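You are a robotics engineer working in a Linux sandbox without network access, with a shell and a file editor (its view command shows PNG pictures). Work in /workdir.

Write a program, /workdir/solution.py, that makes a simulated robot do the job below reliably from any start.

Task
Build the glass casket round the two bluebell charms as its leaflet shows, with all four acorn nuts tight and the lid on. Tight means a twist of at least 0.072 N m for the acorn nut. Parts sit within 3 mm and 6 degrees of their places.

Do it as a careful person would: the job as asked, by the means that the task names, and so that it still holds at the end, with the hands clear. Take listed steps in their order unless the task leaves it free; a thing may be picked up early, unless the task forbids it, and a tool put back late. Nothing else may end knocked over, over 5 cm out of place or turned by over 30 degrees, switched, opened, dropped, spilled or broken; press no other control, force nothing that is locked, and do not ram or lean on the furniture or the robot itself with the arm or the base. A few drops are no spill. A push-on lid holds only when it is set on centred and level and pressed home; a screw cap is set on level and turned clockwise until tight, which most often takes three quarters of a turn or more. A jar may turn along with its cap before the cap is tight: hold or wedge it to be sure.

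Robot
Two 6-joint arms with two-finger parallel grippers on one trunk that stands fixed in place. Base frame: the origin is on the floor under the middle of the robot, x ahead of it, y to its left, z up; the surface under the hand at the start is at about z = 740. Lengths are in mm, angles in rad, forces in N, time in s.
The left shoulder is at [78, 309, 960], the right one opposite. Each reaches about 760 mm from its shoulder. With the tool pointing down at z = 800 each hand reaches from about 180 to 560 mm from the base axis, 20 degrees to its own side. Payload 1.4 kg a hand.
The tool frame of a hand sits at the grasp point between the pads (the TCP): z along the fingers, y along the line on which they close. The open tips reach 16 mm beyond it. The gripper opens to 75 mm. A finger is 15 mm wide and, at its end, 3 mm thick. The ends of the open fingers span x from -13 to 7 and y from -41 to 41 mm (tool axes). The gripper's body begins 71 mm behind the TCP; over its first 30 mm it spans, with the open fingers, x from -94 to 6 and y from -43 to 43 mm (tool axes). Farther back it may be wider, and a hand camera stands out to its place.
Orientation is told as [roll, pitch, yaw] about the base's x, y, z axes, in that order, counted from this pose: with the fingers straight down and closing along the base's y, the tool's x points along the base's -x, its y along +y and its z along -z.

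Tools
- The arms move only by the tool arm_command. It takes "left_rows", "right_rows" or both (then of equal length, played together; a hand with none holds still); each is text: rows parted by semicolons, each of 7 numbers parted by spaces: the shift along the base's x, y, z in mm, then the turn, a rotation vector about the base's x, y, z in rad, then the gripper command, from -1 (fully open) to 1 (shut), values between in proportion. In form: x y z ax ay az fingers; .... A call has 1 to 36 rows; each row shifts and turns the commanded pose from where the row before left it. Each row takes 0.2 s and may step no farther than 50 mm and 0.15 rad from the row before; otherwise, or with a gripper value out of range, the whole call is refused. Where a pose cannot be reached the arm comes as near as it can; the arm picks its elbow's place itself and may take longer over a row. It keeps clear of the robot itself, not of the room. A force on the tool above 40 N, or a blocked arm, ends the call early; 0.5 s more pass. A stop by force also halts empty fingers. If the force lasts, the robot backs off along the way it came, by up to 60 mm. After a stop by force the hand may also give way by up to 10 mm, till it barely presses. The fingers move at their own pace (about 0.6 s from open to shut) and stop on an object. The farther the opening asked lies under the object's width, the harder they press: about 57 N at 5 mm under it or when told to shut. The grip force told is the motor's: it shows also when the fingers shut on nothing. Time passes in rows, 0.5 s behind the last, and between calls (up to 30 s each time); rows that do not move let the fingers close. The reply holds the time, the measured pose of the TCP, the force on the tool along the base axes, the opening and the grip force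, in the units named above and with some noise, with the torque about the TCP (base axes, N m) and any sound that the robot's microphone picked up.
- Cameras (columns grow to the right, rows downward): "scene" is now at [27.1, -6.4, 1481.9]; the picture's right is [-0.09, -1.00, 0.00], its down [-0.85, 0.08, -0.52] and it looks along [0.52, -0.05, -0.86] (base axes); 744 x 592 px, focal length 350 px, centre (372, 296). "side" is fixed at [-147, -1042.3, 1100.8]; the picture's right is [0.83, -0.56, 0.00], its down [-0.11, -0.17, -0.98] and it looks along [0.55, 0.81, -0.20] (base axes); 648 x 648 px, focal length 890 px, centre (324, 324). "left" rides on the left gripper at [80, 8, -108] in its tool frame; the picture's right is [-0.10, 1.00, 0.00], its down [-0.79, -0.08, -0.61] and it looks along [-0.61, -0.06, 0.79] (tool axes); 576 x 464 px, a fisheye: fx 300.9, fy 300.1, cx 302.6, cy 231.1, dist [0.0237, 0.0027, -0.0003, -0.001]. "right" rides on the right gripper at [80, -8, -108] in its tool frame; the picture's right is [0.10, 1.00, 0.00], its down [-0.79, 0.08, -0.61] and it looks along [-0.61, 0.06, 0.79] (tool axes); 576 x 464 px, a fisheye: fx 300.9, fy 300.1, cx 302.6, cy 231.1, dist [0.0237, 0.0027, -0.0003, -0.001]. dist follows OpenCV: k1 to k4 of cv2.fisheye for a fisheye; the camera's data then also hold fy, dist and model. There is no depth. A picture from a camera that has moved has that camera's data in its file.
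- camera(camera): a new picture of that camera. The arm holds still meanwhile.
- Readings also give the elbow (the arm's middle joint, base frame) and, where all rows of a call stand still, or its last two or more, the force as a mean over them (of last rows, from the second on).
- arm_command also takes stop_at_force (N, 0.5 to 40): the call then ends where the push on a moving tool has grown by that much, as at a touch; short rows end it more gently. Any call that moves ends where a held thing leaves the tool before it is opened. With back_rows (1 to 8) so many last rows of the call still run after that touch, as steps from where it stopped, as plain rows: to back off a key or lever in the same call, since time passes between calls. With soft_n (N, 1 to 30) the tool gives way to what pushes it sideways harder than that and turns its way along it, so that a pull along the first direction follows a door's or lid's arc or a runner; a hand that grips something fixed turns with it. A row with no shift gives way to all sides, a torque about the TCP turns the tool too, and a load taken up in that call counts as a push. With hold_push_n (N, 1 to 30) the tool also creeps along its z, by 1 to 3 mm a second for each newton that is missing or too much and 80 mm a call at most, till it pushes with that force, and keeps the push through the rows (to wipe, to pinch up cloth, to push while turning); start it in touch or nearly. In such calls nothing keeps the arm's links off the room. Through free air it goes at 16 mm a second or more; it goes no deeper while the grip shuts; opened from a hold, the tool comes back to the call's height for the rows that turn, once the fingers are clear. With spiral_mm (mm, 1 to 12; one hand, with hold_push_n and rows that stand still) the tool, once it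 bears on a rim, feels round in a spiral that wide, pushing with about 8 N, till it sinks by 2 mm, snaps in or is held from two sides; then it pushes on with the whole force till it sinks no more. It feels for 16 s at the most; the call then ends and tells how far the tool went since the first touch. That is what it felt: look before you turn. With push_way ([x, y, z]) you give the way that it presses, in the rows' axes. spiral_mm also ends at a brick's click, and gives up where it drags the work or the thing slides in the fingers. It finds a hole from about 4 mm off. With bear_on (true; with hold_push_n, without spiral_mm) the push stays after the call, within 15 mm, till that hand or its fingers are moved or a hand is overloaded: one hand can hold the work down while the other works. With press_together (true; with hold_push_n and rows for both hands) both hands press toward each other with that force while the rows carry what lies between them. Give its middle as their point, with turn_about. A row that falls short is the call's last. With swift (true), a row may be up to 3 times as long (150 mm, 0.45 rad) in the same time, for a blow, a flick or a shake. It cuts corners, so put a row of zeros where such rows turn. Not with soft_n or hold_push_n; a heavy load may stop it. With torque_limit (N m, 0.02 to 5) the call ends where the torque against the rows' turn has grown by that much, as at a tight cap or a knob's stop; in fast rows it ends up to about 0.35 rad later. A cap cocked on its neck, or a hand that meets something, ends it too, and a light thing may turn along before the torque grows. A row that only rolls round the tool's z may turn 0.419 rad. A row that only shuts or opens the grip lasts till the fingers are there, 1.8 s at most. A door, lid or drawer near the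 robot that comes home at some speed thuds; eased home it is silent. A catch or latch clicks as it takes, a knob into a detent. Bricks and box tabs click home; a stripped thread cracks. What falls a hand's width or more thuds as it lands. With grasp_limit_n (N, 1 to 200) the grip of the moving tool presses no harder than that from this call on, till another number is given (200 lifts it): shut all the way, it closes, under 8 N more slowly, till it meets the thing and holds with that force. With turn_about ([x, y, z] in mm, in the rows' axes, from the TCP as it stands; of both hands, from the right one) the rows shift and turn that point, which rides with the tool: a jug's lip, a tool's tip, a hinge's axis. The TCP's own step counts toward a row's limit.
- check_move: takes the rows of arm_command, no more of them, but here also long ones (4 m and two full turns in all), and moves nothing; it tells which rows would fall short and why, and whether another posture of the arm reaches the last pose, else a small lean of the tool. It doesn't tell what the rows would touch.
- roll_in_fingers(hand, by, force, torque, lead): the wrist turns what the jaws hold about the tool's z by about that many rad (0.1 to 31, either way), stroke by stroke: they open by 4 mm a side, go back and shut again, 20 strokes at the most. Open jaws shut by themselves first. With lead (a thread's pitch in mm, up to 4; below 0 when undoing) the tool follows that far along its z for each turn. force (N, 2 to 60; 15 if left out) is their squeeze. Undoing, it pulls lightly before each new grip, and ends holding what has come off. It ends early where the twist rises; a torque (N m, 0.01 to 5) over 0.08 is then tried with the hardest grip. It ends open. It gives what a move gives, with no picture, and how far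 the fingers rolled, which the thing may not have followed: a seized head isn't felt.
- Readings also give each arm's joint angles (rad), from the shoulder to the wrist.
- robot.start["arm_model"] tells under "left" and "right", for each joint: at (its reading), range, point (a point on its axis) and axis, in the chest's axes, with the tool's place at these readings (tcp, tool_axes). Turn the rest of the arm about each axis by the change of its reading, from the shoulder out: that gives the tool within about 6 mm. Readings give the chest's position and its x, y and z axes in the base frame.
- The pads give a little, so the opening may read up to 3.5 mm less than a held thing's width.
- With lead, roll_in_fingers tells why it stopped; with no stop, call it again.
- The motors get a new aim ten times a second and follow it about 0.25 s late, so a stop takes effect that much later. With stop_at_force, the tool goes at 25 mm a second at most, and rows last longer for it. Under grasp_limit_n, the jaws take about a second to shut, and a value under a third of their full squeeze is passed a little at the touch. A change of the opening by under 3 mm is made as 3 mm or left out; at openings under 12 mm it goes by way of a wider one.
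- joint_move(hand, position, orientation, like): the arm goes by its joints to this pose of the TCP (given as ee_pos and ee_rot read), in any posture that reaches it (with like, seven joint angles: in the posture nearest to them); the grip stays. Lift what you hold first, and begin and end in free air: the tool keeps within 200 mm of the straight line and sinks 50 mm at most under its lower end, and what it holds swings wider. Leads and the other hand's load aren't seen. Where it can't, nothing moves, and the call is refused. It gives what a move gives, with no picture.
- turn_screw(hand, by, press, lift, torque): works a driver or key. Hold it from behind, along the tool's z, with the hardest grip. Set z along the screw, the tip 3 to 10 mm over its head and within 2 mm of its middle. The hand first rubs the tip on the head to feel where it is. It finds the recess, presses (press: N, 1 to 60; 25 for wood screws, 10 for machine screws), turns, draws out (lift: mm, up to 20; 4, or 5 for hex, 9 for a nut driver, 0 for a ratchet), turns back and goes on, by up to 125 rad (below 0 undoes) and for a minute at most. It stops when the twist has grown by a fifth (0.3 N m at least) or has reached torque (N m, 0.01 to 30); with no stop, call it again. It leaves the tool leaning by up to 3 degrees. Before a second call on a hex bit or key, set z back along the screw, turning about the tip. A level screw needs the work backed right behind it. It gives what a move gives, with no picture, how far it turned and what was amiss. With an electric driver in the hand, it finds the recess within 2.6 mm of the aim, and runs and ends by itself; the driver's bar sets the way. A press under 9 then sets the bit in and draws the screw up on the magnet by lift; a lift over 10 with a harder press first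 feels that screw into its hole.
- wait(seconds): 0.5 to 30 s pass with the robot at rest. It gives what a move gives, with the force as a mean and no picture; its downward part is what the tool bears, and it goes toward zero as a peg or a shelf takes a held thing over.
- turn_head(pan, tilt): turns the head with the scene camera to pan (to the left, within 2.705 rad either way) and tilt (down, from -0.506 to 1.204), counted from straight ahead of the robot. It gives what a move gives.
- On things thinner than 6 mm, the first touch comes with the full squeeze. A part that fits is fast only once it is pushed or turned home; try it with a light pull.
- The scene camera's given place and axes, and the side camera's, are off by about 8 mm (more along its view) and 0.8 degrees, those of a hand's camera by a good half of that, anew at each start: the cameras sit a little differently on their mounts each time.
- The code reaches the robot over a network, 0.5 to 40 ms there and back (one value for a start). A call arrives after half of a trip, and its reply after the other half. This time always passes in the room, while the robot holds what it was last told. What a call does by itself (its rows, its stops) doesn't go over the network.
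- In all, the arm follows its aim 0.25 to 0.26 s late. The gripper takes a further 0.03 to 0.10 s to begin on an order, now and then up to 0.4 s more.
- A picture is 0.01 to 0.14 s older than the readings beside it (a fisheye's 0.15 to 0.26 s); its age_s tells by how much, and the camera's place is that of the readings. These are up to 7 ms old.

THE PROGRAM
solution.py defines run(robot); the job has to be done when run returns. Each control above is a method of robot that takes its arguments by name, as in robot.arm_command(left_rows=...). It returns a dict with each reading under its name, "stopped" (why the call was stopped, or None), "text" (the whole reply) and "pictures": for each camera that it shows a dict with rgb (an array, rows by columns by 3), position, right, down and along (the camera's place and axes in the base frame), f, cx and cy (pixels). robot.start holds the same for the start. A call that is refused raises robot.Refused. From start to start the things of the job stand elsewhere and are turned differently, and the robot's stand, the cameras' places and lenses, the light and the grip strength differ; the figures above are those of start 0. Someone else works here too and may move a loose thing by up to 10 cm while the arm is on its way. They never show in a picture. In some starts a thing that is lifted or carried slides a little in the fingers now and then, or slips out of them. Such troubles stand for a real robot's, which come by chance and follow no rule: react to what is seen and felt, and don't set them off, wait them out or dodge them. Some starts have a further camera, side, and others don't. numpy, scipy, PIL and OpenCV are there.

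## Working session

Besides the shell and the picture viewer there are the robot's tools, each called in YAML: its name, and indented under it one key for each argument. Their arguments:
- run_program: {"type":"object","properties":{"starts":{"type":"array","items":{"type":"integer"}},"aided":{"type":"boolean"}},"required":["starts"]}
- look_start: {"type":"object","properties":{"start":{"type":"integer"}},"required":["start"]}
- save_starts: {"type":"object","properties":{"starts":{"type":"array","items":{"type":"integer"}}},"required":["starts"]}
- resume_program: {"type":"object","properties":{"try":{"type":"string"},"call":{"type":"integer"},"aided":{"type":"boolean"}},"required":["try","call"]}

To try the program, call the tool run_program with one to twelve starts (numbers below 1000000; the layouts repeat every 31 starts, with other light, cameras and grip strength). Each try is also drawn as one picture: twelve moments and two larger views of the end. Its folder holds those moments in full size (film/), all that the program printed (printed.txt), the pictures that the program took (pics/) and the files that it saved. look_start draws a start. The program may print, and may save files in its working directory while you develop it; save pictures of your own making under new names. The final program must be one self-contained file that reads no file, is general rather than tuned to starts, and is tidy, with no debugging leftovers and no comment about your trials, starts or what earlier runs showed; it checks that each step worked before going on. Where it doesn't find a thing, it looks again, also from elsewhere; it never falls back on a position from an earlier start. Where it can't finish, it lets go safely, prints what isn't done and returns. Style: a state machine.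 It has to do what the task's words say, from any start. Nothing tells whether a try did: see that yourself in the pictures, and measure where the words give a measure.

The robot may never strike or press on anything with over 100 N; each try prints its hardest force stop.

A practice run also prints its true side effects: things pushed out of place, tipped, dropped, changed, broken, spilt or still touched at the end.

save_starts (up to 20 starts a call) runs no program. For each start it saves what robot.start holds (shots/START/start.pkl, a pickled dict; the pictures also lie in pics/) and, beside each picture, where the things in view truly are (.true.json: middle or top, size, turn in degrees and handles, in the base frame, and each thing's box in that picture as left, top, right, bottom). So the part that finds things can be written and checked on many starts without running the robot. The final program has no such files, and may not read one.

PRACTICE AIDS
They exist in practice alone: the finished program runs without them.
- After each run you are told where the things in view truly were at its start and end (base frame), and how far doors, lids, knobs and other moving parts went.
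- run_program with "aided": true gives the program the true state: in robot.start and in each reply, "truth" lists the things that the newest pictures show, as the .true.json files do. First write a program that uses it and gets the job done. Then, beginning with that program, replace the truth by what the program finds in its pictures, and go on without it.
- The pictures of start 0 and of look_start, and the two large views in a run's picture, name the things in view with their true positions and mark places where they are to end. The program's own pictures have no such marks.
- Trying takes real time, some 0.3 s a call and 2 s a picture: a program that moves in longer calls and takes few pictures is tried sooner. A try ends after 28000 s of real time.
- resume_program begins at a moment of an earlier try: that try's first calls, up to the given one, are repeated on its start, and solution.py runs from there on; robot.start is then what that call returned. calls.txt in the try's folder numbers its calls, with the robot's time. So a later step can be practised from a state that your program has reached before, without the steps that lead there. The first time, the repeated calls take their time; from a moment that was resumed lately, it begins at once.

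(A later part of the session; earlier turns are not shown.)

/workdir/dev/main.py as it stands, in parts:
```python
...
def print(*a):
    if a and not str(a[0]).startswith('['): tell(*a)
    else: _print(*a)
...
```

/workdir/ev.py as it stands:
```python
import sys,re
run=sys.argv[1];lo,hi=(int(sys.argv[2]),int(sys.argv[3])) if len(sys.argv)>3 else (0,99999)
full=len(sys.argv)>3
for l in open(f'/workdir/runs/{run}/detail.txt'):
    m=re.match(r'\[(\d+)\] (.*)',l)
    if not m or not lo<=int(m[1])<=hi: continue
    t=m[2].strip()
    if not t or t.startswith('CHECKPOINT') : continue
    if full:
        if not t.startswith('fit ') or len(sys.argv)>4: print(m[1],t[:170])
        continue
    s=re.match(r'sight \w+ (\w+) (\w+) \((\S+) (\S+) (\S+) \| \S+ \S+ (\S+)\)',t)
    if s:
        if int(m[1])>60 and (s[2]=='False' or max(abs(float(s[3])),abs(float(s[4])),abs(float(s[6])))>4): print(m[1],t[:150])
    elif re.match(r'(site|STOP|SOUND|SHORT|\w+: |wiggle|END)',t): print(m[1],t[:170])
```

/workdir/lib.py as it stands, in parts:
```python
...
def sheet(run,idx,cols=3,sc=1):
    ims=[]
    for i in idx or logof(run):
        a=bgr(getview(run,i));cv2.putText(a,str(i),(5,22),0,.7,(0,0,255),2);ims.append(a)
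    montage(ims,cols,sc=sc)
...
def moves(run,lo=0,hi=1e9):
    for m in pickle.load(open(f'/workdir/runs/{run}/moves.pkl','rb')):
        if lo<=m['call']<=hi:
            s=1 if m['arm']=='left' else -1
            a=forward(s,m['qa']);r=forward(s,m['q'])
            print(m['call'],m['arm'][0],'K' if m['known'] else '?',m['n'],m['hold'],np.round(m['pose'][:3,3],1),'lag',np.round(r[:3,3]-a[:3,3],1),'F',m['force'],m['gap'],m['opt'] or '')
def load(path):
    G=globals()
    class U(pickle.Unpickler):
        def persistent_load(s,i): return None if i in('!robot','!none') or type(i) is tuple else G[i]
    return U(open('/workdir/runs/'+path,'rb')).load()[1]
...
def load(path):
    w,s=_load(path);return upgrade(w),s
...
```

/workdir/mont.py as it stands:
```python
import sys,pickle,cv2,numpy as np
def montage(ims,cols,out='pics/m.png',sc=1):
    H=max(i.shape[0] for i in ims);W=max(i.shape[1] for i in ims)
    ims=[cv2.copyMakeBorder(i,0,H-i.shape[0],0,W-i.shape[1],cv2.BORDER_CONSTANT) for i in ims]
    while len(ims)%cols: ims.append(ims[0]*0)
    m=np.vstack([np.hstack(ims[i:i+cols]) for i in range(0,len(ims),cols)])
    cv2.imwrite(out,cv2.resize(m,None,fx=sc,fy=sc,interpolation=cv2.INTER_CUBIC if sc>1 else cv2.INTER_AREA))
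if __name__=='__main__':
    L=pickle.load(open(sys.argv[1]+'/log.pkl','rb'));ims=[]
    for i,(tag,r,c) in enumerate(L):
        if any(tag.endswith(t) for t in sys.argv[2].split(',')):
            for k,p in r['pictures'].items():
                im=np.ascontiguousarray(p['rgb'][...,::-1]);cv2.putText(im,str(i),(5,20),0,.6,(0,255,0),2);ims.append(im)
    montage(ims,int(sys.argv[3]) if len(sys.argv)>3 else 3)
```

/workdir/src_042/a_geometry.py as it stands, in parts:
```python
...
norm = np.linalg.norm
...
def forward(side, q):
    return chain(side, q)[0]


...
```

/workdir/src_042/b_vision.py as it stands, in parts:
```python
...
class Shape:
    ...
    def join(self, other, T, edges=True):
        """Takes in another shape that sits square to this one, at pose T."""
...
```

```bash
cd /workdir && export OMP_NUM_THREADS=1 && cat > t.py <<'E'
from lib import *
for run in sorted(glob.glob('runs/042_*')):
    M=pickle.load(open(run+'/moves.pkl','rb'));out={'left':[],'right':[]}
    for m in M:
        s=1 if m['arm']=='left' else -1
        a=forward(s,m['qa']);r=forward(s,m['q'])
        if m['known'] and norm(m['pose'][:3,3]-(200,500*s,1000))<14: out[m['arm']].append('%d:%.0f,%.0f,%.0f'%(m['call'],*(r-a)[:3,3]))
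    print(run[9:],sum('joint_move' in l for l in open(run+'/calls.txt')))
    for k in out: print('   ',k[0],' '.join(out[k][::max(1,len(out[k])//9)]+out[k][-1:]))
moves('042_start105',1229,1260)
E
python3 t.py
```

```text
start103 4
    l 2:1,-2,0 25:2,2,-0 128:2,-1,0 402:0,-2,-1 1174:2,1,-3 1329:3,2,-2 1336:2,3,-2 1477:3,3,-1 1627:3,3,0 1792:2,2,2 1949:3,1,3 2415:1,1,4 2682:4,-0,3 2682:4,-0,3
    r 4:1,0,-2 45:2,-1,2 74:2,-1,-1 256:2,-1,-0 1308:-1,-2,0 1354:2,-1,-1 1494:-2,-2,-0 1648:-0,-3,0 1795:-1,-3,-1 1819:1,-2,1 2093:-1,-4,-0 2255:0,-1,-1 2638:-2,-4,0 2683:-3,-3,0 2683:-3,-3,0
start105 2
    l 2:1,1,-2 25:2,0,-1 58:2,3,-1 150:2,1,-1 355:1,2,0 692:2,3,-2 904:-0,2,-4 1068:1,2,-6 1274:7,2,-5 1274:7,2,-5
    r 4:2,-2,-1 45:3,-2,-1 53:3,-2,-1 92:2,-1,-2 272:3,-0,-0 399:2,-1,1 768:3,-3,-1 950:2,-2,-3 1116:5,-2,-1 1298:5,-1,-0 1439:4,-1,-1 1453:4,-2,-4 1467:4,-2,-1 1480:6,-4,-1 1496:4,-2,0 1509:5,0,-1 1509:5,0,-1
start108 2
    l 2:1,0,-1 25:1,2,-1 140:2,1,-2 395:2,1,-1 966:-0,-2,-3 1257:2,-2,-4 1429:3,-3,-3 1754:3,-1,-3 1819:2,-2,-3 1819:2,-2,-3
    r 4:2,-1,0 44:2,-2,-2 89:1,-3,-2 239:1,-4,-2 858:1,-3,-8 990:2,-3,-8 1598:2,-2,-9 1820:1,-1,-9 1820:1,-1,-9
start109 3
    l 2:-0,0,1 25:2,1,-1 91:-3,-0,-1 175:2,-0,-2 441:2,2,-1 521:1,-1,-4 1013:1,-0,-2 1189:1,-1,-5 1642:1,-0,-4 1830:-0,-3,-7 1897:-1,-2,-5 1897:-1,-2,-5
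    r 4:1,-2,-1 44:3,0,0 72:2,1,-2 110:1,-0,-2 227:2,-1,-1 516:-0,-1,-1 851:2,-5,-11 1057:3,-1,-2 1332:2,-2,-4 1484:3,1,-3 1898:2,1,-2 1898:2,1,-2
start110 16
    l 2:2,1,-1 25:-0,1,-2 120:1,1,-1 536:1,3,-2 1023:-1,1,-2 1023:-1,1,-2
    r 4:1,-0,-1 44:2,-2,-1 96:0,-0,-0 163:1,-1,-1 305:3,-1,-0 887:-1,-2,-5 1079:-2,-2,-4 1079:-2,-2,-4
start112 13
    l 2:0,-1,-0 25:2,2,-1 66:2,2,-1 156:3,2,-2 469:0,3,-1 514:0,1,-3 614:1,2,-2 614:1,2,-2
    r 4:1,1,-1 44:2,-1,-0 61:-0,1,-2 104:0,1,-2 236:-0,1,0 509:0,1,-2 602:2,-1,0 602:2,-1,0
start113 14
    l 2:-0,2,0 25:3,1,0 75:1,2,-0 425:1,1,1 577:-0,0,-1 903:-2,-4,-0 1065:-3,-1,-0 1065:-3,-1,-0
    r 4:-1,1,-1 44:2,-1,-2 68:4,-2,-0 80:2,-1,-3 500:4,-0,-3 602:0,-2,-1 948:2,-3,-1 1088:2,-3,-1 1335:2,0,-1 1347:1,-2,-0 1366:2,-1,-0 1384:0,0,-1 1403:2,-1,-0 1403:2,-1,-0
start115 15
    l 2:2,1,-1 25:1,1,-1 156:2,1,-1 571:1,-1,-3 689:0,-0,-2 1571:1,-3,-2 1745:2,-3,-2 1887:2,-3,-3 1896:1,2,-1 1925:2,1,-1 1925:2,1,-1
    r 4:-0,1,1 44:1,-2,-1 132:1,-2,-1 333:-2,0,-1 615:-2,1,-1 1350:-1,-4,0 1904:-3,-4,-1 1918:0,-1,-3 1943:0,-1,-4 1943:0,-1,-4
start118 2
    l 2:2,1,-2 25:3,2,-1 65:2,2,-0 96:1,-0,-4 185:1,1,-1 551:2,1,-1 1082:1,0,-2 1226:1,-0,-4 1674:3,1,-2 1829:0,-2,-4 1879:-0,-0,-2 1879:-0,-0,-2
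    r 4:2,-1,-2 44:3,-3,-1 60:2,-3,0 76:1,-3,0 114:-0,-2,0 313:-0,-2,0 965:4,-3,-3 1102:4,-2,-4 1353:3,-2,-3 1512:4,-0,-6 1880:3,-1,-4 1880:3,-1,-4
start119 4
    l 2:1,1,-2 25:2,2,-2 74:1,2,-3 177:3,2,-2 572:1,-0,-1 658:2,-0,-2 1143:8,-0,-1 1479:9,-1,-1 1583:7,-4,-2 1959:7,-2,-0 2032:6,-4,-1 2032:6,-4,-1
    r 4:1,0,-1 44:2,-1,-0 69:3,-1,-0 95:2,1,-2 293:2,-2,-0 653:2,0,1 836:3,-0,-2 1319:3,-1,-3 1812:2,0,-3 2033:4,1,-4 2033:4,1,-4
start120 4
    l 2:1,1,-3 25:2,2,-2 139:2,0,-2 214:2,1,-0 626:4,2,-2 626:4,2,-2
    r 4:1,1,-1 44:2,-2,-0 74:2,-1,-0 171:0,-1,0 228:-0,0,-0 240:3,-1,-3 254:3,0,-3 268:3,-1,-1 282:3,1,-1 304:1,-1,-3 392:1,-2,-1 629:4,-2,-1 629:4,-2,-1
start94 4
    l 2:1,1,-1 25:2,3,-1 65:2,2,0 103:1,1,-0 169:2,1,-0 261:-0,2,-1 679:-1,-0,-2 911:-3,-1,-6 1063:-4,1,-9 1242:2,2,-2 1496:2,1,-6 1604:2,1,-6 1992:2,2,-5 1992:2,2,-5
    r 4:2,-1,-1 44:2,-2,-1 56:2,-1,-2 85:2,-1,-2 123:-0,0,-3 205:3,-0,-2 346:1,2,-1 795:1,-1,0 936:-0,-2,-1 1086:1,-2,0 1260:-0,-1,0 1767:2,-1,-0 1924:0,2,-1 1993:0,2,0 1993:0,2,0
1229 l K 37 2 [407.3  37.9 844.4] lag [ 1.5 -0.2 -0.7] F [0.1 0.3 1. ] 25.8 
1231 l K 2 1 [406.2  40.7 823.2] lag [ 1.3  1.5 -2.1] F [-2.5  2.2  0.9] 25.8 
1232 l K 1 1 [408.1  39.5 822.5] lag [ 2.3  0.8 -2.1] F [ 0.7 -0.2  0.7] 25.8 
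1233 l K 1 1 [407.1  40.  821.4] lag [ 2.8  1.1 -3.2] F [0.5 0.  0.3] 25.8 
1234 l K 0 2 [406.9  40.4 821.2] lag [ 2.5  1.3 -3.5] F [ 0.3 -0.9  0.6] 11.7 {'grasp_limit_n': 11}
1235 l K 31 2 [405.8  38.2 819.8] lag [-0.1 -0.2  4.3] F [-1.1 -1.2  4. ] 11.7 
1236 l K 1 3 [405.8  37.8 820. ] lag [0.8 0.5 0.6] F [-0.3 -0.5  0.5] 25.5 
1237 l K 1 0 [402.9  40.5 834.9] lag [ -2.    3.5 -10.7] F [-1.1  0.9 -2.3] 25.5 
1239 l K 37 2 [407.5  39.6 846.9] lag [1.7 1.4 1.6] F [-1.6  1.1  0.8] 25.5 
1241 l K 2 1 [409.   39.5 824.2] lag [3.3 0.7 1.6] F [ 1.   0.  -1.3] 25.5 
1242 l K 1 1 [406.   41.4 818.4] lag [ 3.   3.5 -2.3] F [ 0.8 -0.3 -0.4] 25.5 
1243 l K 1 1 [405.3  39.  818.3] lag [ 2.1  3.8 -6.1] F [ 1.  -0.8 -0.6] 25.5 
1244 l K 1 1 [405.   38.6 819.9] lag [ 0.7  3.3 -8.5] F [ 0.1 -0.3 -0.7] 25.5 
1245 l K 0 2 [406.3  37.4 824.4] lag [ 2.4  2.5 -3.9] F [-0.6  0.4 -0.2] 11.7 {'grasp_limit_n': 11}
1246 l K 31 2 [408.4  39.5 822.5] lag [2.7 1.6 7.4] F [-2.2 -0.3  5.8] 11.7 
1247 l K 1 3 [408.   39.9 818.4] lag [ 2.4  2.1 -0.8] F [-0.7  0.1  1.6] 25.5 
1248 l K 1 0 [406.   41.4 836.4] lag [ 0.5  4.  -9. ] F [ 0.2  0.2 -2.4] 25.5 
1250 l K 37 2 [409.7  39.  845.7] lag [3.7 0.8 0.5] F [-0.6  0.   1.3] 25.5 
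1252 l K 2 1 [407.5  39.9 823.6] lag [3.9 1.2 0. ] F [-0.8  0.2  0.8] 25.5 
1253 l K 1 1 [407.5  40.1 820.9] lag [ 3.8  1.4 -1.2] F [ 0.6 -0.8  0.2] 25.5 
1254 l K 0 2 [407.3  40.9 819.7] lag [ 3.3  1.7 -2.5] F [-0.2  0.9 -0.3] 11.7 {'grasp_limit_n': 11}
1255 l K 31 2 [406.1  38.  818.3] lag [-0.5 -0.6  3.2] F [-2.2 -0.9  4.8] 11.7 
1256 l K 1 3 [408.3  36.4 818.3] lag [ 2.4 -1.3 -0.9] F [-1.1  0.8 -0.4] 25.8 
1257 l K 1 0 [407.4  38.6 835.5] lag [ 1.9  1.6 -9.9] F [-2.8  1.2 -0.2] 25.8 
1259 l K 37 2 [411.7  38.4 846.2] lag [ 5.2 -0.1  0.8] F [-0.4 -0.3  1.6] 25.8 
```

```bash
cd /workdir && export OMP_NUM_THREADS=1 && grep -c SHORT runs/042_*/detail.txt; python3 ev.py 042_start115 | tail -32; cat src/f_sight.py
```

```text
runs/042_start103/detail.txt:0
runs/042_start105/detail.txt:0
runs/042_start108/detail.txt:0
runs/042_start109/detail.txt:0
runs/042_start110/detail.txt:14
runs/042_start112/detail.txt:12
runs/042_start113/detail.txt:18
runs/042_start115/detail.txt:14
runs/042_start118/detail.txt:0
runs/042_start119/detail.txt:0
runs/042_start120/detail.txt:0
runs/042_start94/detail.txt:0
73 site (340.0 -50.0 740.0 yaw 45.0 slant 0.0) 22.01
298 fit_charms: the charm is not in its place
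335 sight left rack True (7.20 -1.63 0.03 | 0.00 0.00 -0.81) None 10
476 sight left base True (2.37 -5.60 0.13 | 0.00 0.00 -0.88) None 15
614 fit_rim: the rim is not in its place
1889 SHORT (-153.59 -242.94 -77.01 | 5.89 -8.35 -44.18) time: 3158.5
1891 SHORT (-153.61 -242.98 -77.21 | 5.89 -8.35 -44.15) time: 3160.2
1891 tighten_nuts: the left hand does not get to its place
1898 SHORT (-157.51 -251.28 -61.51 | 5.76 -8.10 -44.06) time: 3180.2
1900 SHORT (-157.31 -250.69 -61.50 | 5.75 -8.10 -44.06) time: 3181.6
1900 tighten_nuts: the left hand does not get to its place
1907 SHORT (-84.36 173.37 -39.71 | -4.57 -5.11 46.22) time: 3206.7
1909 SHORT (-87.69 176.62 -42.50 | -3.72 -3.23 46.62) time: 3208.6
1909 tighten_nuts: the right hand does not get to its place
1919 SHORT (-1.33 2.40 29.75 | 1.20 -0.35 0.20) time: 3226.3
1920 SHORT (-1.59 0.63 27.74 | -0.11 0.28 -0.49) time: 3227.5
1920 tighten_nuts: the left hand does not get to its place
1927 SHORT (-128.25 -219.91 -51.84 | 6.17 -8.05 -43.25) time: 3252.7
1929 SHORT (-127.85 -219.32 -51.84 | 6.21 -8.03 -43.19) time: 3254.2
1929 tighten_nuts: the left hand does not get to its place
1937 SHORT (-115.78 -202.11 -56.93 | 6.59 -10.60 -41.66) time: 3274.1
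1939 SHORT (-115.68 -201.71 -56.93 | 6.58 -10.60 -41.54) time: 3275.7
1939 tighten_nuts: the left hand does not get to its place
1946 SHORT (-69.15 144.54 -58.42 | -3.18 -3.22 39.77) time: 3300.6
1948 SHORT (-72.41 147.99 -63.62 | -0.70 0.06 39.36) time: 3302.7
1948 tighten_nuts: the right hand does not get to its place
1948 END recover setbacks 9 tight 3 seated 12


# ---------------------------------------------------------------- finding the large parts again

def in_sight(view, thing, share=0.55, within=300):
    eye = apply(inv(thing.pose), view.pose[:3, 3])
    return norm(eye) < within and len(edge_pixels(view, thing.shape, thing.pose)[0]) > share * len(thing.shape.edges(eye)[0])


RESTING = (20, 20, 0.2, 0.002, 0.002, 0.15)
LEVEL, NEARLY_LEVEL = (20, 20, 0.5, 0.004, 0.004, 0.15), (20, 20, 3, 0.02, 0.02, 0.15)
PLATES = ("base", "cushion", "rack", "rim board", "nut board")


def facing(view, T):
    """How squarely the camera sees a flat part: 0 for edge-on."""
    return abs(T[:3, 2] @ unit(T[:3, 3] - view.pose[:3, 3]))


def rest_level(T):
    return TABLE + RIM_REST * (T[2, 3] > TABLE + 8)


def rests(kind, T):
    """Whether a large part at that pose stands level on the table, or the rim on its board."""
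    return slant(T) < 3 * DEG and abs(T[2, 3] - (rest_level(T) if kind == "rim" else TABLE)) < 6


def chart_of(scene, view, but=(), margin=3, plates=False):
    """The chart of a picture, with the things in `but` left out, or all of them but their flat tops."""
    bodies = [body for thing in but if thing.kind not in ("wall", "guard") for body in thing.bodies(plates and thing.kind in PLATES)]
    return Chart(view.without(*bodies, margin=margin), GRID[scene.free_around(GRID) > 15])


def past_load(view):
    """The view without what the hand holds."""
    return view if view.arm.held is None else view.without(*view.arm.held.bodies())


def fit_standing(view, shape, T, span):
    """Fits a shape that stands about level, within `span` pixels of pose T."""
    guesses = [moved(T, np.r_[0, 0, 0, 0, 0, turn]) for turn in np.arange(-3, 4) * 0.03]
    free = search(view, shape, T, span)
    starts = [T] + slide(view, shape, guesses, span, True)[:4] + ([] if free.pose is None else [levelled(free.pose)])
    fits = sorted((refine([view], shape, start, LEVEL, 4, T) for start in starts), key=lambda fit: -fit.score)
    return best(refine([view], shape, fit.pose, NEARLY_LEVEL, 3) for fit in fits[:3]), free


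def sight(rig, view, thing, span=12, least=0.3, within=0, turn=0.25):
    """Fits a part that stands level on the table or its board, and learns from it. Tells whether it was found.

    With `within`, the part is first sought by its colours that far around.
    """
    shape, guess, clear = thing.shape, thing.pose, past_load(view)
    if within:
        rough = chart_of(rig.scene, clear).locate(paint_of(thing), guess, within, turn)
        say('   rough', thing.kind, rough.score, dif(guess, rough.pose))
        if rough.score < 0.25:
            return False
        guess = rough.pose
    fit = fit_standing(clear, shape, guess, span)[0] if rig.calibrated else search(clear, shape, guess, span)
    say('   fit', thing.kind, fit.score, fit.count, fit.pose is not None and dif(guess, fit.pose))
    if fit.score < least or slant(fit.pose) > 12 * DEG or rig.calibrated and not rests(thing.kind, fit.pose):
        return False
    thing.anchor = rig.learn(view, fit, rest_level(guess), thing.anchor)
    for other in rig.scene.things:
        if other.anchor is not None:
            other.put(flat(*rig.anchors[other.anchor]))
    clear.pose = view.pose
    thing.put(levelled(refine([clear], shape, fit.pose, RESTING, 3, thing.pose).pose))
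    return True


def register(view, thing, span=8):
    """Takes the camera's pose from a large part in the picture, however that stands."""
    standing, free = fit_standing(past_load(view), thing.shape, thing.pose, span)
    fit = free if free.score > standing.score + 0.02 else standing
    if fit.score < 0.25:
        raise Lost(thing)
    view.pose = thing.pose @ inv(fit.pose) @ view.pose


def fit_fallen(scene, view, thing, place):
    """A large part near that place, level or leaning on other things."""
    chart, tilts = chart_of(scene, view), np.arange(-60, 61, 12) * DEG
    rough = [chart.locate(paint_of(thing), flat(*place[:2], TABLE + z, 0), 110, np.pi / 2) for z in range(0, 61, 12)]
    starts = [fit.pose @ shift(z=6) @ pose(rz(turn) @ rot((a, b, 0))) @ shift(z=-6) for fit in sorted(rough, key=lambda fit: -fit.score)[:3]
              for a, b, turn in itertools.product(tilts, tilts, (-0.12, 0, 0.12))]
    fits = [refine([view], thing.shape, T) for T in slide(view, thing.shape, starts, 22)[:25]]
    base = scene.one("base")
    return best(fit for fit in fits if fit.pose[2, 3] > TABLE - 6 and fit.count > 50
                and (thing is base or base.distance(apply(fit.pose, thing.skin())).min() > -4))


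CALIBRATION_VIEWS = ((0, 0.3, 0, 130), (-0.9, 0.1, 0.2, 110), (-1.8, 0, -0.2, 90), (-0.7, 0.7, 0, 80), (0, -0.4, 0.1, 80),
                     (0.6, 0.6, -0.1, 90), (1.8, 0.1, 0.2, 90), (1.0, -0.3, -0.2, 80), (0, 0, 0, 70))


def calibrate(rig, arm, things):
    """Looks at known parts from many sides, to learn the arm's errors and its camera's seat."""
    things = sorted(things, key=lambda thing: arm.distance(thing.place))
    views = []
    for k, (turn, tilt, lean, distance) in enumerate(CALIBRATION_VIEWS):
        target = things[0] if tilt < 0 else things[k % len(things)]
        arm.travel(arm.viewpoint(target.place + (0, 0, 15), turn, tilt, lean, distance + 40 * (k < 2)))
        views.append(arm.look())
        if k == 1:
            arm.find_mount(views)
        for view in views if k == 1 else views[-1:] if k > 1 else ():
            for thing in things:
                view.pose = arm.true(view.q, view.slack) @ arm.mount
                if in_sight(view, thing):
                    sight(rig, view, thing, 15, within=70 * (k < 3 or thing.anchor is None))
    arm.find_mount(views)
```

```bash
cd /workdir && export OMP_NUM_THREADS=1 && cat src/g_survey.py; cat ed.py
```

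```text
# ---------------------------------------------------------------- knowing where everything is

LARGE = ("base", "cushion", "rack", "rim", "lid")
PANES = ("long pane", "short pane")
SMALL = {"charm": 2, "nut": 4}
HEAD_VIEWS = ((0, 0.95), (-0.4, 1.05), (0.4, 1.05), (0, 0.7))
LEAST_SCORE = {"charm": 0.27, "nut": 0.8}


class Surveyor(Rig):
    """Finds the large things with the head's camera, and the small ones with those of the hands."""

    def __init__(self, robot):
        super().__init__(robot)
        self.head_error, self.forgotten = np.eye(4), []

    @property
    def base(self):
        return self.scene.one("base")

    def carrier(self, thing):
        return next((other for other in self.scene.things if thing in other.parts), None)

    def nearest_arm(self, place):
        return min(self.arms, key=lambda arm: arm.distance(place))

    def head_view(self, pan, tilt):
        for arm in self.arms:
            if not arm.parked:
                arm.park()
        self.call("turn_head", pan=pan, tilt=tilt)
        view = View(self.robot.camera(camera="scene")["pictures"]["scene"])
        view.pose = self.head_error @ view.pose
        return view

    def take_stock(self):
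        for angles in HEAD_VIEWS:
            found = lay_out(self.head_view(*angles))
            missing = [kind for kind in LARGE if not found.all(kind)]
            if not missing:
                self.scene.things, self.scene.outline = found.things, found.outline
                return
        raise Trouble("not found: " + ", ".join(missing))

    def calibrate_arms(self):
        """Calibrates both arms, and brings what only the head has seen into line with what they saw."""
        large = self.scene.all(*LARGE)
        surveyed = {thing: thing.pose for thing in self.scene.things}
        outline = np.c_[self.scene.outline, np.zeros(len(self.scene.outline))]
        for arm in self.arms:
            calibrate(self, arm, [self.base] + sorted(set(large) - {self.base}, key=lambda thing: arm.distance(thing.place))[:2])
            seen = [thing for thing in large if thing.anchor is not None]
            if len(seen) < 2:
                raise Trouble("the %s hand's camera does not find the parts" % arm.name)
            change = rigid_match(np.array([surveyed[thing][:3, 3] for thing in seen]), np.array([thing.place for thing in seen]))
            for thing in self.scene.things:
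                if thing.anchor is None and thing.kind not in ("slab", "guard") and self.carrier(thing) is None:
                    thing.put(change @ surveyed[thing])
            self.scene.outline = apply(change, outline)[:, :2].astype(np.float32)
        self.head_error, self.calibrated = change @ self.head_error, True
        self.scene.one("rim board").put(shift(z=TABLE - self.scene.one("rim").place[2]) @ self.scene.one("rim").pose)

    def review(self, angles=HEAD_VIEWS[0], radius=150):
        """Finds anew, with the head's camera, the large things that have been moved. Gives the rest of the picture."""
        view, held, shown = self.head_view(*angles), [arm.held for arm in self.arms], []
        for thing in self.scene.all(*LARGE):
            if thing in held or self.carrier(thing) is not None:
                continue
            others = [other for other in self.scene.things if other not in (thing, *thing.parts)
                      and other.kind not in (*SMALL, "rim board")]
            chart, paint = chart_of(self.scene, view, others, 0), paint_of(thing)
            here, fit = chart.locate(paint, thing.pose, 12, 0.08), chart.locate(paint, thing.pose, radius, np.pi / 2)
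            say('   review', thing.kind, here.score, fit.score, dif(thing.pose, fit.pose))
            if fit.score > max(here.score + 0.12, 0.4):
                thing.put(fit.pose)
                thing.anchor = None
                if thing.kind == "rim" and norm((thing.place - self.scene.one("rim board").place)[:2]) > 40:
                    thing.put(chart.locate(paint, shift(z=TABLE - thing.place[2]) @ thing.pose, 20, 0.1).pose)
            elif here.score > 0.4:
                shown += [apply(here.pose @ inv(thing.pose), body) for body in thing.bodies()]
        return view.without(*shown, margin=1)

    def overviews(self, arm):
        """Poses from which a hand's camera looks down on the table."""
        poses = [hand_pose(shoulder(arm.side) + rz(azimuth) @ (r, 0, z), azimuth + turn, tilt)
                 for azimuth in np.arange(-40, 81, 15) * DEG * -arm.side for r in (240, 330, 420, 510) for z in (-40, 60)
                 for turn in (0, 1.3, -1.3) for tilt in (0, 0.3)]
        return [T for T in poses if arm.spare(T) > SPARE and T[0, 3] > 200 and arm.room(T) > 30]

    def is_new(self, kind, place, but=None, share=1.0):
        return all(norm((thing.middle - place)[:2]) > share * (14, 26, 30)[(thing.kind, kind).count("charm")]
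                   for thing in self.scene.all(*SMALL) if thing is not but)

    def is_frame(self, place):
        """Whether brass that is seen at a place belongs to the lid, the rim or a pane."""
        return any(thing.distance(place[None])[0] < 1.5 for thing in self.scene.all("lid", "rim", *PANES))

    def strangers(self, view, but=None, close=True, everywhere=False):
        """Nuts and charms in a picture that are not known yet, as (kind, place); and the view that was searched."""
        low = self.scene.all(*SMALL, "nut board")
        chart = chart_of(self.scene, view, [thing for thing in self.scene.things if thing not in low], 3 if close else 1, everywhere)
        for board in self.scene.all("nut board") if close else ():
            fit = refine([chart.view.showing(40 * chart.tints["table"])], board.shape, board.pose, (3, 3, 0.01, 1e-4, 1e-4, 0.01), 4)
            board.pose = fit.pose if fit.score > 0.3 else board.pose
        found = []
        for _, kind, place in chart.small_things(close):
            if everywhere:
                for _ in range(2):
                    place = view.on_level(view.pixel(place), levels_at(self.scene, place, 0)[-1] + 9)
            room = self.scene.free_around(place[None], low + self.scene.all(*PLATES, *PANES) * everywhere)[0]
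            if abs(place[1]) < 560 and room > 1 and self.is_new(kind, place, but):
                found.append((kind, place))
        return found, chart.view

    def missing(self):
        return [kind for kind, count in SMALL.items() for _ in range(count - len(self.scene.all(kind)))]

    def search_table(self, centre, dropped=False):
        """Looks over the table, first near that place, until all charms and nuts are known."""
        found, blanks = self.strangers(self.review(), close=False)[0], []
        spots = GRID[self.scene.free_around(GRID, self.scene.all(*SMALL, *PLATES, *PANES)) > 4]
        weight = 1 / (1 + (norm(spots - centre[:2], axis=1) / 150) ** 2)
        poses = [(arm, T) for arm in self.arms if arm.held is None for T in self.overviews(arm)]

        def overlooked(view, margin):
            return np.all([overlooks(view, spots + margin * corner) for corner in CORNERS], axis=0)

        def gain(arm, T):
            arm.open_view.pose = T @ arm.mount
            return weight[overlooked(arm.open_view, 8)].sum() * (0.6 if arm.parked else 1)

        for k in range(16):
            say('overview', k, [(k, p[:2].round()) for k, p in found])
            for kind, place in found:
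                fresh = self.is_new(kind, place) and sum(norm(place - blank) < 20 for blank in blanks) < 2
                if self.missing() and fresh and not self.take_in(kind, place):
                    blanks.append(place)
            if not self.missing():
                return
            if k == 6:
                found = self.strangers(self.review(HEAD_VIEWS[1]), close=False)[0]
                continue
            arm, T = poses.pop(np.argmax([gain(*entry) for entry in poses]))
            arm.grip = -1.0
            arm.travel(T)
            found, view = self.strangers(arm.look(), everywhere=dropped or k > 3)
            weight[overlooked(arm.open_view, 8)] *= 0.3
            weight[overlooked(view, 14)] *= 0.1
        raise Trouble("not found: a " + " and a ".join(self.missing()))

    def take_in(self, kind, place):
        """Studies what may be a charm or nut, and keeps it if it is one."""
        thing = self.scene.add(kind, flat(*place[:2], levels_at(self.scene, place, 0.1)[-1], 0))
        try:
            self.study(thing, SMALL)
        except Lost:
            self.scene.things.remove(thing)
            return False
        for other in self.forgotten:
            if other.kind == thing.kind and norm(other.middle - thing.middle) < 15:
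                thing.failures = other.failures
        kin = [other for other in self.scene.all(thing.kind) if other is not thing]
        if len(kin) == SMALL[thing.kind]:
            # One too many: one of the others has been moved since it was seen.
            loose = [other for other in kin if self.carrier(other) is None]
            self.scene.things.remove(min(loose or [thing], key=lambda other: norm(other.place - thing.place)))
        return True

    def study(self, thing, kinds=()):
        """Looks at a charm or nut from two sides, to tell how it lies and which of the kinds it is."""
        views, free, upright = [], [arm for arm in self.arms if arm.held is None], stands(thing) and not kinds
        for turn in (0.7, -0.9):
            _, T, arm = min(((*arm.overlook(thing.middle, turn), arm) for arm in free),
                            key=lambda way: way[0] + 0.1 * way[2].distance(thing.middle) + 1000 * bool(views and way[2] is not views[0].arm))
            if T is None:
                raise Lost(thing, "cannot be looked at")
            arm.grip = -1.0
            arm.travel(T)
            views.append(arm.look())
            place, spread = thing.middle, 8
            if len(views) == 1 or not thing.studied:
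                near = [other for _, other in self.strangers(views[-1], thing)[0] if norm(other - place) < 45]
                place, spread = min(near, key=lambda other: norm(other - thing.middle), default=place), 18
            thing.studied, hope = False, 0
            for kind in kinds or [thing.kind]:
                fit = fit_nut(self.scene, views, place, spread, upright) if kind == "nut" else fit_charm(self.scene, views, place, spread)
                say('   study', arm.name[0], kind, fit.score, fit.pose is not None and show(fit.pose), place[:2].round())
                merit = fit.score / LEAST_SCORE[kind] / (1 if kinds else 0.85)
                hope = max(hope, merit)
                if merit > 1 and self.is_new(kind, fit.pose[:3, 3], thing, 0.6) and not self.is_frame(Thing(kind, fit.pose).middle):
                    thing.become(kind, fit.pose)
                    thing.studied, thing.views = True, views
                    break
            if hope < 0.5:
                break
        if not thing.studied:
            raise Lost(thing)

    def look_at(self, place, turn, distance=110):
        """A picture of a place by the nearer of the free hands."""
        arm = min(self.arms, key=lambda arm: (arm.held is not None, arm.distance(place)))
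        arm.grip = -1.0
        arm.travel(arm.viewpoint(place, turn, distance=distance))
        return arm.look()

    def find_again(self, thing):
        """Seeks a large part that has been moved or has fallen."""
        fallen = []
        for angles, turn in zip(HEAD_VIEWS, (0.3, -0.9, 1.0)):
            self.review(angles, 250)
            view = self.look_at(thing.place + 15 * UP, turn, 130)
            apart = view if thing is self.base else view.without(*self.base.bodies())
            if sight(self, apart, thing, 25) or sight(self, apart, thing, within=110, turn=np.pi / 2):
                return
            fallen.append(fit_fallen(self.scene, view, thing, thing.place))
            say('   fallen', thing.kind, fallen[-1].score, fallen[-1].pose is not None and show(fallen[-1].pose))
            if best(fallen).score > 0.5 - 0.08 * len(fallen):
                thing.put(best(fallen).pose)
                return
        raise Lost(thing, "is not found")
import re
def rep(f,a,b,new):
    s=open('/workdir/src/'+f).read();i=s.index(a);j=s.index(b,i) if b else len(s);open('/workdir/src/'+f,'w').write(s[:i]+new+s[j:])
def su(f,a,b):
    s=open('/workdir/src/'+f).read();assert s.count(a)==1,(f,a,s.count(a));open('/workdir/src/'+f,'w').write(s.replace(a,b))
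```

```bash
cd /workdir && export OMP_NUM_THREADS=1 && grep -h "take rim" runs/04[012]_*/detail.txt | awk '$6>34' | cut -c1-140; python3 -c "
from lib import *
moves('042_start120',214,226);moves('042_start120',292,302)
sheet('042_start120',[216,232,293,308],2)
"; python3 ev.py 042_start120 308 350;  python3 ev.py 042_start112 | sed -n 1,16p
```

```text
[445] take rim right tilt 51 cost 12.24 (591.8 8.0 757.0 yaw 89.9 slant 0.0) -> (691.9 -103.2 750.5 yaw 33.0 slant 9.0)
[174] take rim right tilt 51 cost 5.66 (580.1 -118.4 757.0 yaw -85.1 slant 0.0) -> (737.2 -211.2 750.5 yaw -172.2 slant 9.0)
[1179] take rim right tilt 55 cost 3.93 (580.7 -114.3 756.9 yaw -84.9 slant 0.0) -> (749.7 -273.5 745.1 yaw -95.9 slant 6.0)
[186] take rim right tilt 51 cost 10.64 (592.6 -17.4 757.0 yaw -85.1 slant 0.0) -> (727.7 -194.3 750.5 yaw -179.3 slant 9.0)
[394] take rim right tilt 51 cost 5.19 (574.7 -160.7 757.1 yaw 84.5 slant 0.0) -> (722.0 -263.0 750.5 yaw 4.2 slant 9.0)
[440] take rim right tilt 55 cost 4.37 (585.4 -106.4 757.0 yaw 89.5 slant 0.0) -> (727.9 -311.0 750.5 yaw -10.3 slant 9.0)
[424] take rim right tilt 51 cost 25.75 (615.3 -23.2 757.0 yaw -94.6 slant 0.0) -> (720.7 -161.9 750.5 yaw -167.2 slant 9.0)
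[499] take rim left tilt 35 cost 16.36 (618.3 -22.2 756.9 yaw -94.5 slant 0.0) -> (424.0 372.0 740.0 yaw -94.6 slant 0.0)
[231] take rim right tilt 51 cost 13.11 (559.9 -158.7 756.9 yaw -89.8 slant 0.0) -> (745.1 -324.8 750.5 yaw -165.9 slant 9.0)
[209] take rim right tilt 55 cost 19.81 (580.5 -117.6 757.1 yaw 88.6 slant 0.0) -> (748.7 -256.0 750.5 yaw 19.6 slant 9.0)
[577] take rim right tilt 55 cost 11.14 (581.2 -115.8 756.9 yaw 88.8 slant 0.0) -> (734.6 -204.1 750.5 yaw 9.1 slant 9.0)
[213] take rim right tilt 55 cost 6.33 (588.0 -99.0 756.9 yaw 95.1 slant 0.0) -> (738.3 -278.2 745.1 yaw 73.8 slant 6.0)
[237] take rim right tilt 47 cost 15.28 (595.4 -120.0 739.4 yaw 105.1 slant 0.0) -> (739.3 -278.3 745.1 yaw 73.8 slant 6.0)
[249] take rim right tilt 47 cost 14.93 (595.6 -120.1 738.9 yaw 105.1 slant 0.0) -> (736.8 -273.3 745.1 yaw 73.8 slant 6.0)
[263] take rim right tilt 47 cost 14.52 (595.2 -119.9 739.6 yaw 105.1 slant 0.0) -> (736.7 -273.7 745.1 yaw 73.8 slant 6.0)
[277] take rim right tilt 47 cost 15.06 (594.8 -120.6 740.4 yaw 105.0 slant 0.0) -> (736.3 -273.4 745.1 yaw 73.8 slant 6.0)
[291] take rim right tilt 55 cost 6.4 (585.5 -123.0 757.2 yaw -74.9 slant 0.3) -> (729.0 -278.6 747.4 yaw -82.2 slant 9.0)
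[313] take rim right tilt 47 cost 7.02 (548.3 -103.5 751.3 yaw 86.1 slant 13.1) -> (712.4 -298.5 747.2 yaw -8.2 slant 6.0)
[260] take rim right tilt 55 cost 9.57 (569.2 -56.4 757.3 yaw 84.6 slant 0.0) -> (754.0 -203.9 750.5 yaw 16.5 slant 9.0)
214 l K 27 2 [202.6 500.3 999.6] lag [ 2.1  0.6 -0.4] F [ 0.2  2.  -0.2] 39.7 
215 r K 23 2 [ 563.  -162.5  816.9] lag [ 1.4 -2.2  4.3] F [-0.1 -0.5  1.9] 24.0 
217 r K 7 1 [ 559.5 -157.9  772.9] lag [-0.3 -0.8  2.7] F [-0.7  0.1 -0.4] 24.0 
218 r K 1 1 [ 560.7 -157.6  771.8] lag [-0.4  0.1  4. ] F [-0.9 -0.9  0.6] 24.0 
219 r K 1 1 [ 561.  -156.7  771.2] lag [0.3 1.5 4.7] F [-1.1  0.8  0.4] 24.0 
220 r K 1 1 [ 561.6 -158.8  771.3] lag [1.  2.1 5.4] F [0.2 0.2 1. ] 24.0 
221 r K 1 0 [ 561.4 -159.   771.6] lag [0.8 1.9 0.3] F [ 3.   1.7 -3.7] 24.0 
222 r K 0 2 [ 561.4 -159.2  771.1] lag [ 0.7  1.9 -0.1] F [-0.5  0.2 -0.1] 12.0 {'grasp_limit_n': 60}
223 r K 7 1 [ 553.3 -162.5  795.2] lag [ -7.6  -1.7 -10.8] F [-0.8  1.2 -1.4] 12.0 
224 r K 2 1 [ 559.7 -159.9  801.2] lag [ -9.4  -2.2 -10.7] F [-0.2  0.2 -1.2] 12.0 
225 r ? 35 2 [ 571.3 -154.9  880.7] lag [0. 0. 0.] F [-0.9 -0.1 -2.9] 0.0 
226 r ? 0 4 [ 571.3 -155.3  880.3] lag [ 0.  -0.7 -0.4] F [ 0.2 -1.1 -0.9] 0.0 
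292 r K 23 2 [543.4 -75.6 817. ] lag [3.3 1.2 4.4] F [ 0.3 -0.5  1.1] 23.6 
294 r K 7 1 [537.9 -77.3 773.3] lag [1.4 0.5 3.6] F [-1.4 -0.6  0.1] 23.6 
295 r K 1 1 [540.8 -76.6 771.5] lag [2.6 0.8 5. ] F [-0.9  0.   0.9] 23.7 
296 r K 1 1 [540.1 -76.4 771. ] lag [2.8 1.1 5.9] F [-0.6 -0.7  0.8] 23.7 
297 r K 1 0 [539.7 -76.6 771.1] lag [2.4 0.9 0.1] F [ 0.6  0.8 -0.9] 23.7 
298 r K 0 2 [539.6 -75.5 771.6] lag [2.4 2.  0.6] F [ 0.6 -0.2 -0.3] 12.0 {'grasp_limit_n': 60}
299 r K 7 1 [533.  -79.  796.3] lag [ -4.1  -2.  -10.2] F [-0.2  0.2 -1.5] 12.0 
300 r K 1 1 [537.8 -76.2 801.5] lag [ -6.1  -2.4 -10.3] F [ 0.3 -0.1 -1.1] 12.0 
301 r ? 31 2 [541.1 -72.8 928.4] lag [0. 0. 0.] F [ 1.1  1.3 -0.8] 0.0 
302 r ? 0 4 [541.  -72.6 927.9] lag [ 0.  -0.1 -0.5] F [-0.9 -0.4 -0.7] 0.0 
308 sight right rim False (0.00 0.00 0.00 | 0.00 0.00 0.00) None None
308 rough rim 0.69 (-34.50 23.00 0.00 | 0.00 0.00 -16.39)
308 sight right rim False (0.00 0.00 0.00 | 0.00 0.00 0.00) None None
308 fallen rim 0.56 (548.3 -103.5 751.3 yaw 86.1 slant 13.1)
308 STATE fit_charms 725 685.9
310 study r charm 0.61 (736.5 -302.4 740.3 yaw 143.6 slant 0.0) [ 734. -303.]
313 study r charm 0.52 (735.8 -301.8 740.0 yaw 143.2 slant 0.0) [ 736. -302.]
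313 take rim right tilt 47 cost 7.02 (548.3 -103.5 751.3 yaw 86.1 slant 13.1) -> (712.4 -298.5 747.2 yaw -8.2 slant 6.0)
328 hold rim 0.52 132 (-1.11 0.26 -0.17 | -0.10 -0.17 -0.17) 0.53 132 (0.08 0.04 -0.03 | 0.02 0.00 0.01)
330 rake over (-0.67 -0.09 13.86 | -0.08 0.05 0.15) 56.88
337 rake down (4.20 -1.36 -3.03 | -0.17 -1.35 -0.74)
347 rake end (0.33 0.64 -0.92 | -0.01 0.12 0.07)
81 site (330.0 -10.0 740.0 yaw 90.0 slant 0.0) 4.08
516 sight right rim True (4.28 -3.98 -0.00 | 0.00 0.00 -0.34) None 15
601 fit_rim: the rim is not in its place
613 fit_rim: the rim was missed by the fingers
618 sight right rim False (0.00 0.00 0.00 | 0.00 0.00 0.00) None None
618 sight right rim False (0.00 0.00 0.00 | 0.00 0.00 0.00) None None
628 sight right base False (0.00 0.00 0.00 | 0.00 0.00 0.00) None None
628 sight right base False (0.00 0.00 0.00 | 0.00 0.00 0.00) None None
630 sight right base False (0.00 0.00 0.00 | 0.00 0.00 0.00) None None
630 sight right base False (0.00 0.00 0.00 | 0.00 0.00 0.00) None None
630 fit_rim: the base is not where it was
632 SHORT (-2.31 0.89 -40.43 | -0.56 1.24 0.69) time: 1043.8
634 SHORT (-1.47 0.07 -40.31 | -0.45 1.30 0.45) time: 1045.8
634 recover: the right hand does not get to its place
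636 SHORT (-1.02 0.83 -39.87 | -0.23 1.33 0.57) time: 1048.3
638 SHORT (-1.45 1.05 -40.29 | 0.18 1.32 0.53) time: 1050.4
```

View /workdir/pics/m.png

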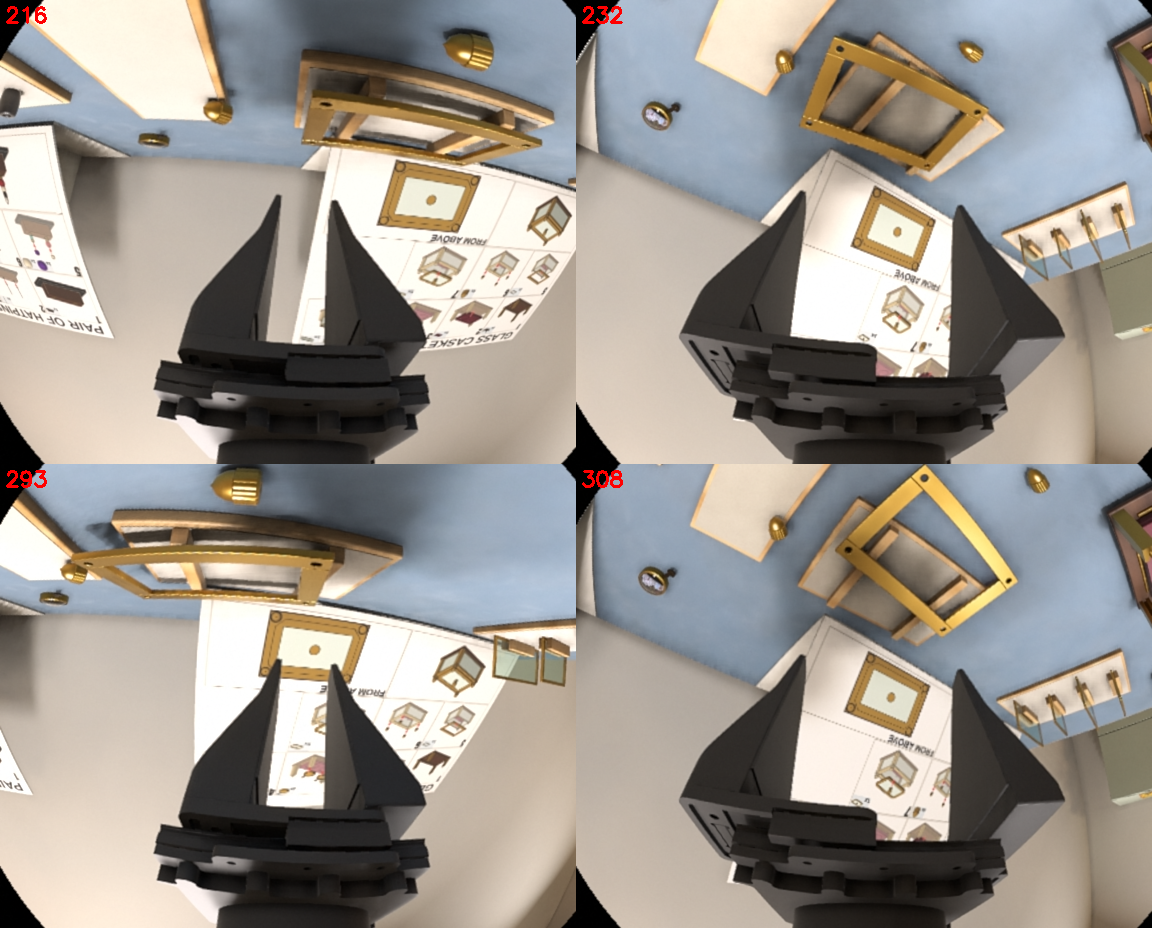

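```bash
cd /workdir && export OMP_NUM_THREADS=1 && cat t3.py; grep -n "def add_pane" -A16 src/c_shapes.py; sed -n 1,140p src/b_vision.py
```

```text
from lib import *
import re,lib
for run in sorted(os.path.basename(d) for d in glob.glob('runs/042_*')):
    L=logof(run);lines=open(f'runs/{run}/detail.txt').read().split('\n');cur=None
    for i,l in enumerate(lines):
        m=re.match(r'\[(\d+)\]\s+(.*)',l)
        if not m: continue
        c,t=int(m[1]),m[2]
        if t.startswith('take') and 'pane' in t: cur=[run[9:],c,t.split()[1],t.split()[3][0],t.split()[5]];n=0;err=[]
        elif cur is not None:
            if t.startswith('confirm'): cur.append('cf '+t.split()[3]+' %.1f'%norm([float(x) for x in re.search(r'\((\S+) (\S+)',t).groups()]))
            if t.startswith('miss') and c in L:
                v=getview(run,c);sc=world(v);h=heldthing(v,sc);b=sc.one('base');e=L[c]
                tb=[x for x in e['truth'] if x['name']=='casket base'];tp=[x for x in e['truth'] if x['name']==h.kind and x['centre'][2]>800]
                if tb and tp:
                    d=(np.array(tp[0]['centre'])-tb[0]['centre'])-(h.middle-(b.place+(0,0,33.5)))
                    err.append([*(d@h.pose[:3,:3]),tp[0]['tilt']])
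            if re.match('entry|wiggle|end',t): cur.append(t[0]+t.split()[1])
            if t.startswith('STATE'): print(*cur,'| err',np.round(np.mean(err,0),1) if err else '',len(err));cur=None
    lib._logs.clear()
95:def add_pane(shape, half, y=0.0, z=0.0, covered=0.0):
96-    top, frame = z + PANE_HEIGHT, 3.3
97-    for s in (1, -1):
98-        face = y + 1.5 * s
99-        shape.line((-half, face, top), (half, face, top), 12, 3)
100-        shape.line((-half, face, top - frame), (half, face, top - frame), 12, 4)
101-        for end in (half, -half, half - frame, frame - half):
102-            shape.line((end, face, z + covered), (end, face, top), 7, 4)
103-        shape.box((s * half, y - 1.5, z), (s * (half - frame), y + 1.5, top))
104-    shape.box((-half, y - 1.5, top - frame), (half, y + 1.5, top))
105-
106-
107-def rack_shape(halves=(34, 54, 34, 54)):
108-    shape = Shape()
109-    shape.rectangle(64.7, 94.6, BOARD, (16, 22))
110-    for k, half in enumerate(halves):
111-        y = (k - 1.5) * PANE_PITCH


# ---------------------------------------------------------------- pictures

class View:
    """A picture with its lens and the camera's pose."""

    def __init__(self, picture):
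        self.picture, self.rgb = picture, picture["rgb"]
        self.focal = np.array([picture["f"], picture.get("fy", picture["f"])])
        self.centre = np.array([picture["cx"], picture["cy"]])
        self.dist = picture.get("dist")
        axes = np.array([picture["right"], picture["down"], picture["along"]], float).T
        self.pose = pose(rot(log(axes)), picture["position"])
        self.size = np.array(self.rgb.shape[1::-1])
        self.image = cv2.GaussianBlur(self.rgb.astype(np.float32), (0, 0), 0.6)
        self.hidden, self.maps = np.zeros(self.rgb.shape[:2], np.uint8), None
        if self.dist is not None:
            self.hidden[norm(np.indices(self.size).T - self.centre, axis=2) > 1.06 * self.focal[0]] = 1

    def _stretch(self, angle):
        t, k = np.minimum(angle * angle, 2.5), self.dist
        return 1 + t * (k[0] + t * (k[1] + t * (k[2] + t * k[3])))

    def project(self, P):
        """Pixels of points that are given in the camera's frame."""
        if self.dist is None:
            scale = 1 / np.maximum(P[..., 2], 1e-3)
        else:
            r = np.maximum(np.hypot(P[..., 0], P[..., 1]), 1e-9)
            angle = np.arctan2(r, P[..., 2])
            scale = angle * self._stretch(angle) / r
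        return self.centre + self.focal * P[..., :2] * scale[..., None]

    def pixel(self, P):
        return self.project(apply(inv(self.pose), P))

    def ray(self, uv):
        xy = (np.asarray(uv, float) - self.centre) / self.focal
        r = np.maximum(norm(xy, axis=-1, keepdims=True), 1e-9)
        angle = np.arctan(r) if self.dist is None else r
        if self.dist is not None:
            for _ in range(8):
                angle = r / self._stretch(angle)
        return np.concatenate([xy / r * np.sin(angle), np.cos(angle)], -1)

    def on_level(self, uv, z):
        d = self.ray(uv) @ self.pose[:3, :3].T
        return self.pose[:3, 3] + d * (z - self.pose[2, 3]) / d[..., 2:]

    def sample(self, uv, image=None):
        image = self.image if image is None else image
        grid = uv.reshape(-1, uv.shape[-2], 2).astype(np.float32)
        out = cv2.remap(image, grid, None, cv2.INTER_LINEAR, borderMode=cv2.BORDER_REPLICATE)
        return out.reshape(uv.shape[:-1] + image.shape[2:])

    def shows(self, uv):
        inside = ((uv > 3) & (uv < self.size - 4)).all(-1)
        at = np.clip(np.round(uv), 0, self.size - 1).astype(int)
        return inside & (self.hidden[at[..., 1], at[..., 0]] == 0)

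    def hide(self, P, margin=3):
        """Marks the outline of a convex body (corners in the camera's frame) as not to be used."""
        ahead, behind = P[P[:, 2] >= 5], P[P[:, 2] < 5]
        if not len(ahead):
            return
        P = np.vstack([ahead] + [a + (b - a) * (a[2] - 5) / (a[2] - b[2]) for a in ahead for b in behind])
        corners = P[cv2.convexHull((100 * P[:, :2] / P[:, 2:]).astype(np.float32), returnPoints=False).ravel()]
        corners, steps = corners / norm(corners, axis=1)[:, None], np.linspace(0, 1, 12)[:-1, None]
        edge = corners[:, None] * (1 - steps) + np.roll(corners, -1, 0)[:, None] * steps
        outline = np.round(self.project(edge.reshape(-1, 3))).astype(np.int32)
        cv2.fillPoly(self.hidden, [outline], 1)
        cv2.polylines(self.hidden, [outline], True, 1, 2 * margin + 1)

    def brass(self, gain=200):
        """The same view, showing only how yellow each pixel is."""
        return self.showing(gain * (self.image[..., 1] - self.image[..., 2]) / (self.image.sum(2) + 6))

    def showing(self, grey):
        view = copy.copy(self)
        view.image, view.maps = np.repeat(grey[..., None], 3, 2), None
        return view

    def lit(self, place, radius=35.0):
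        """The same view, brightened so that the surroundings of that place are of middling brightness."""
        a = np.arange(60) * 2.4
        uv = self.pixel(place + radius * np.sqrt(a / a[-1])[:, None] * np.c_[np.cos(a), np.sin(a), 0 * a])
        uv, view = uv[self.shows(uv)], copy.copy(self)
        if len(uv):
            gain = np.clip(130 / (np.median(self.sample(uv[None]).mean(2)) + 1), 1, 4)
            view.image, view.maps = self.image * np.float32(gain), None
        return view

    def without(self, *bodies, margin=3):
        """The same view with the outlines of convex bodies (corners in the base frame) left out."""
        view = copy.copy(self)
        view.hidden, view.maps = self.hidden.copy(), None
        for body in bodies:
            view.hide(apply(inv(self.pose), body), margin)
        return view


# ---------------------------------------------------------------- edge models

def box_corners(low, high):
    return np.array(list(itertools.product(*zip(low, high))), float)


class Shape:
    """The edges of a thing as sample points, with boxes that may hide them."""

    def __init__(self):
        self.points, self.tangents = np.zeros((0, 3)), np.zeros((0, 3))
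        self.rods, self.boxes = [], []

    def _add(self, points, tangents):
        self.points = np.vstack([self.points, points])
        self.tangents = np.vstack([self.tangents, tangents])

    def line(self, a, b, count, trim=1.0):
        a, b = np.array(a, float), np.array(b, float)
        length, along = norm(b - a), unit(b - a)
        at = np.linspace(trim, length - trim, count) if count > 1 else np.array([length / 2])
        self._add(a + at[:, None] * along, np.tile(along, (count, 1)))

    def loop(self, corners, z, counts, trim=1.0):
        for i, a in enumerate(corners):
            self.line([*a, z], [*corners[(i + 1) % len(corners)], z], counts[i % len(counts)], trim)

    def rectangle(self, x, y, z, counts):
        self.loop([(-x, -y), (x, -y), (x, y), (-x, y)], z, counts, 3)

    def circle(self, centre, radius, count, half_arc=np.pi):
        a = (2 * np.arange(count) + 1 - count) * half_arc / count
        self._add(np.array(centre) + radius * np.c_[np.cos(a), np.sin(a), 0 * a],
                  np.c_[-np.sin(a), np.cos(a), 0 * a])

    def rod(self, a, b, radius, count):
        self.rods.append((np.array(a, float), np.array(b, float), radius, count))
```

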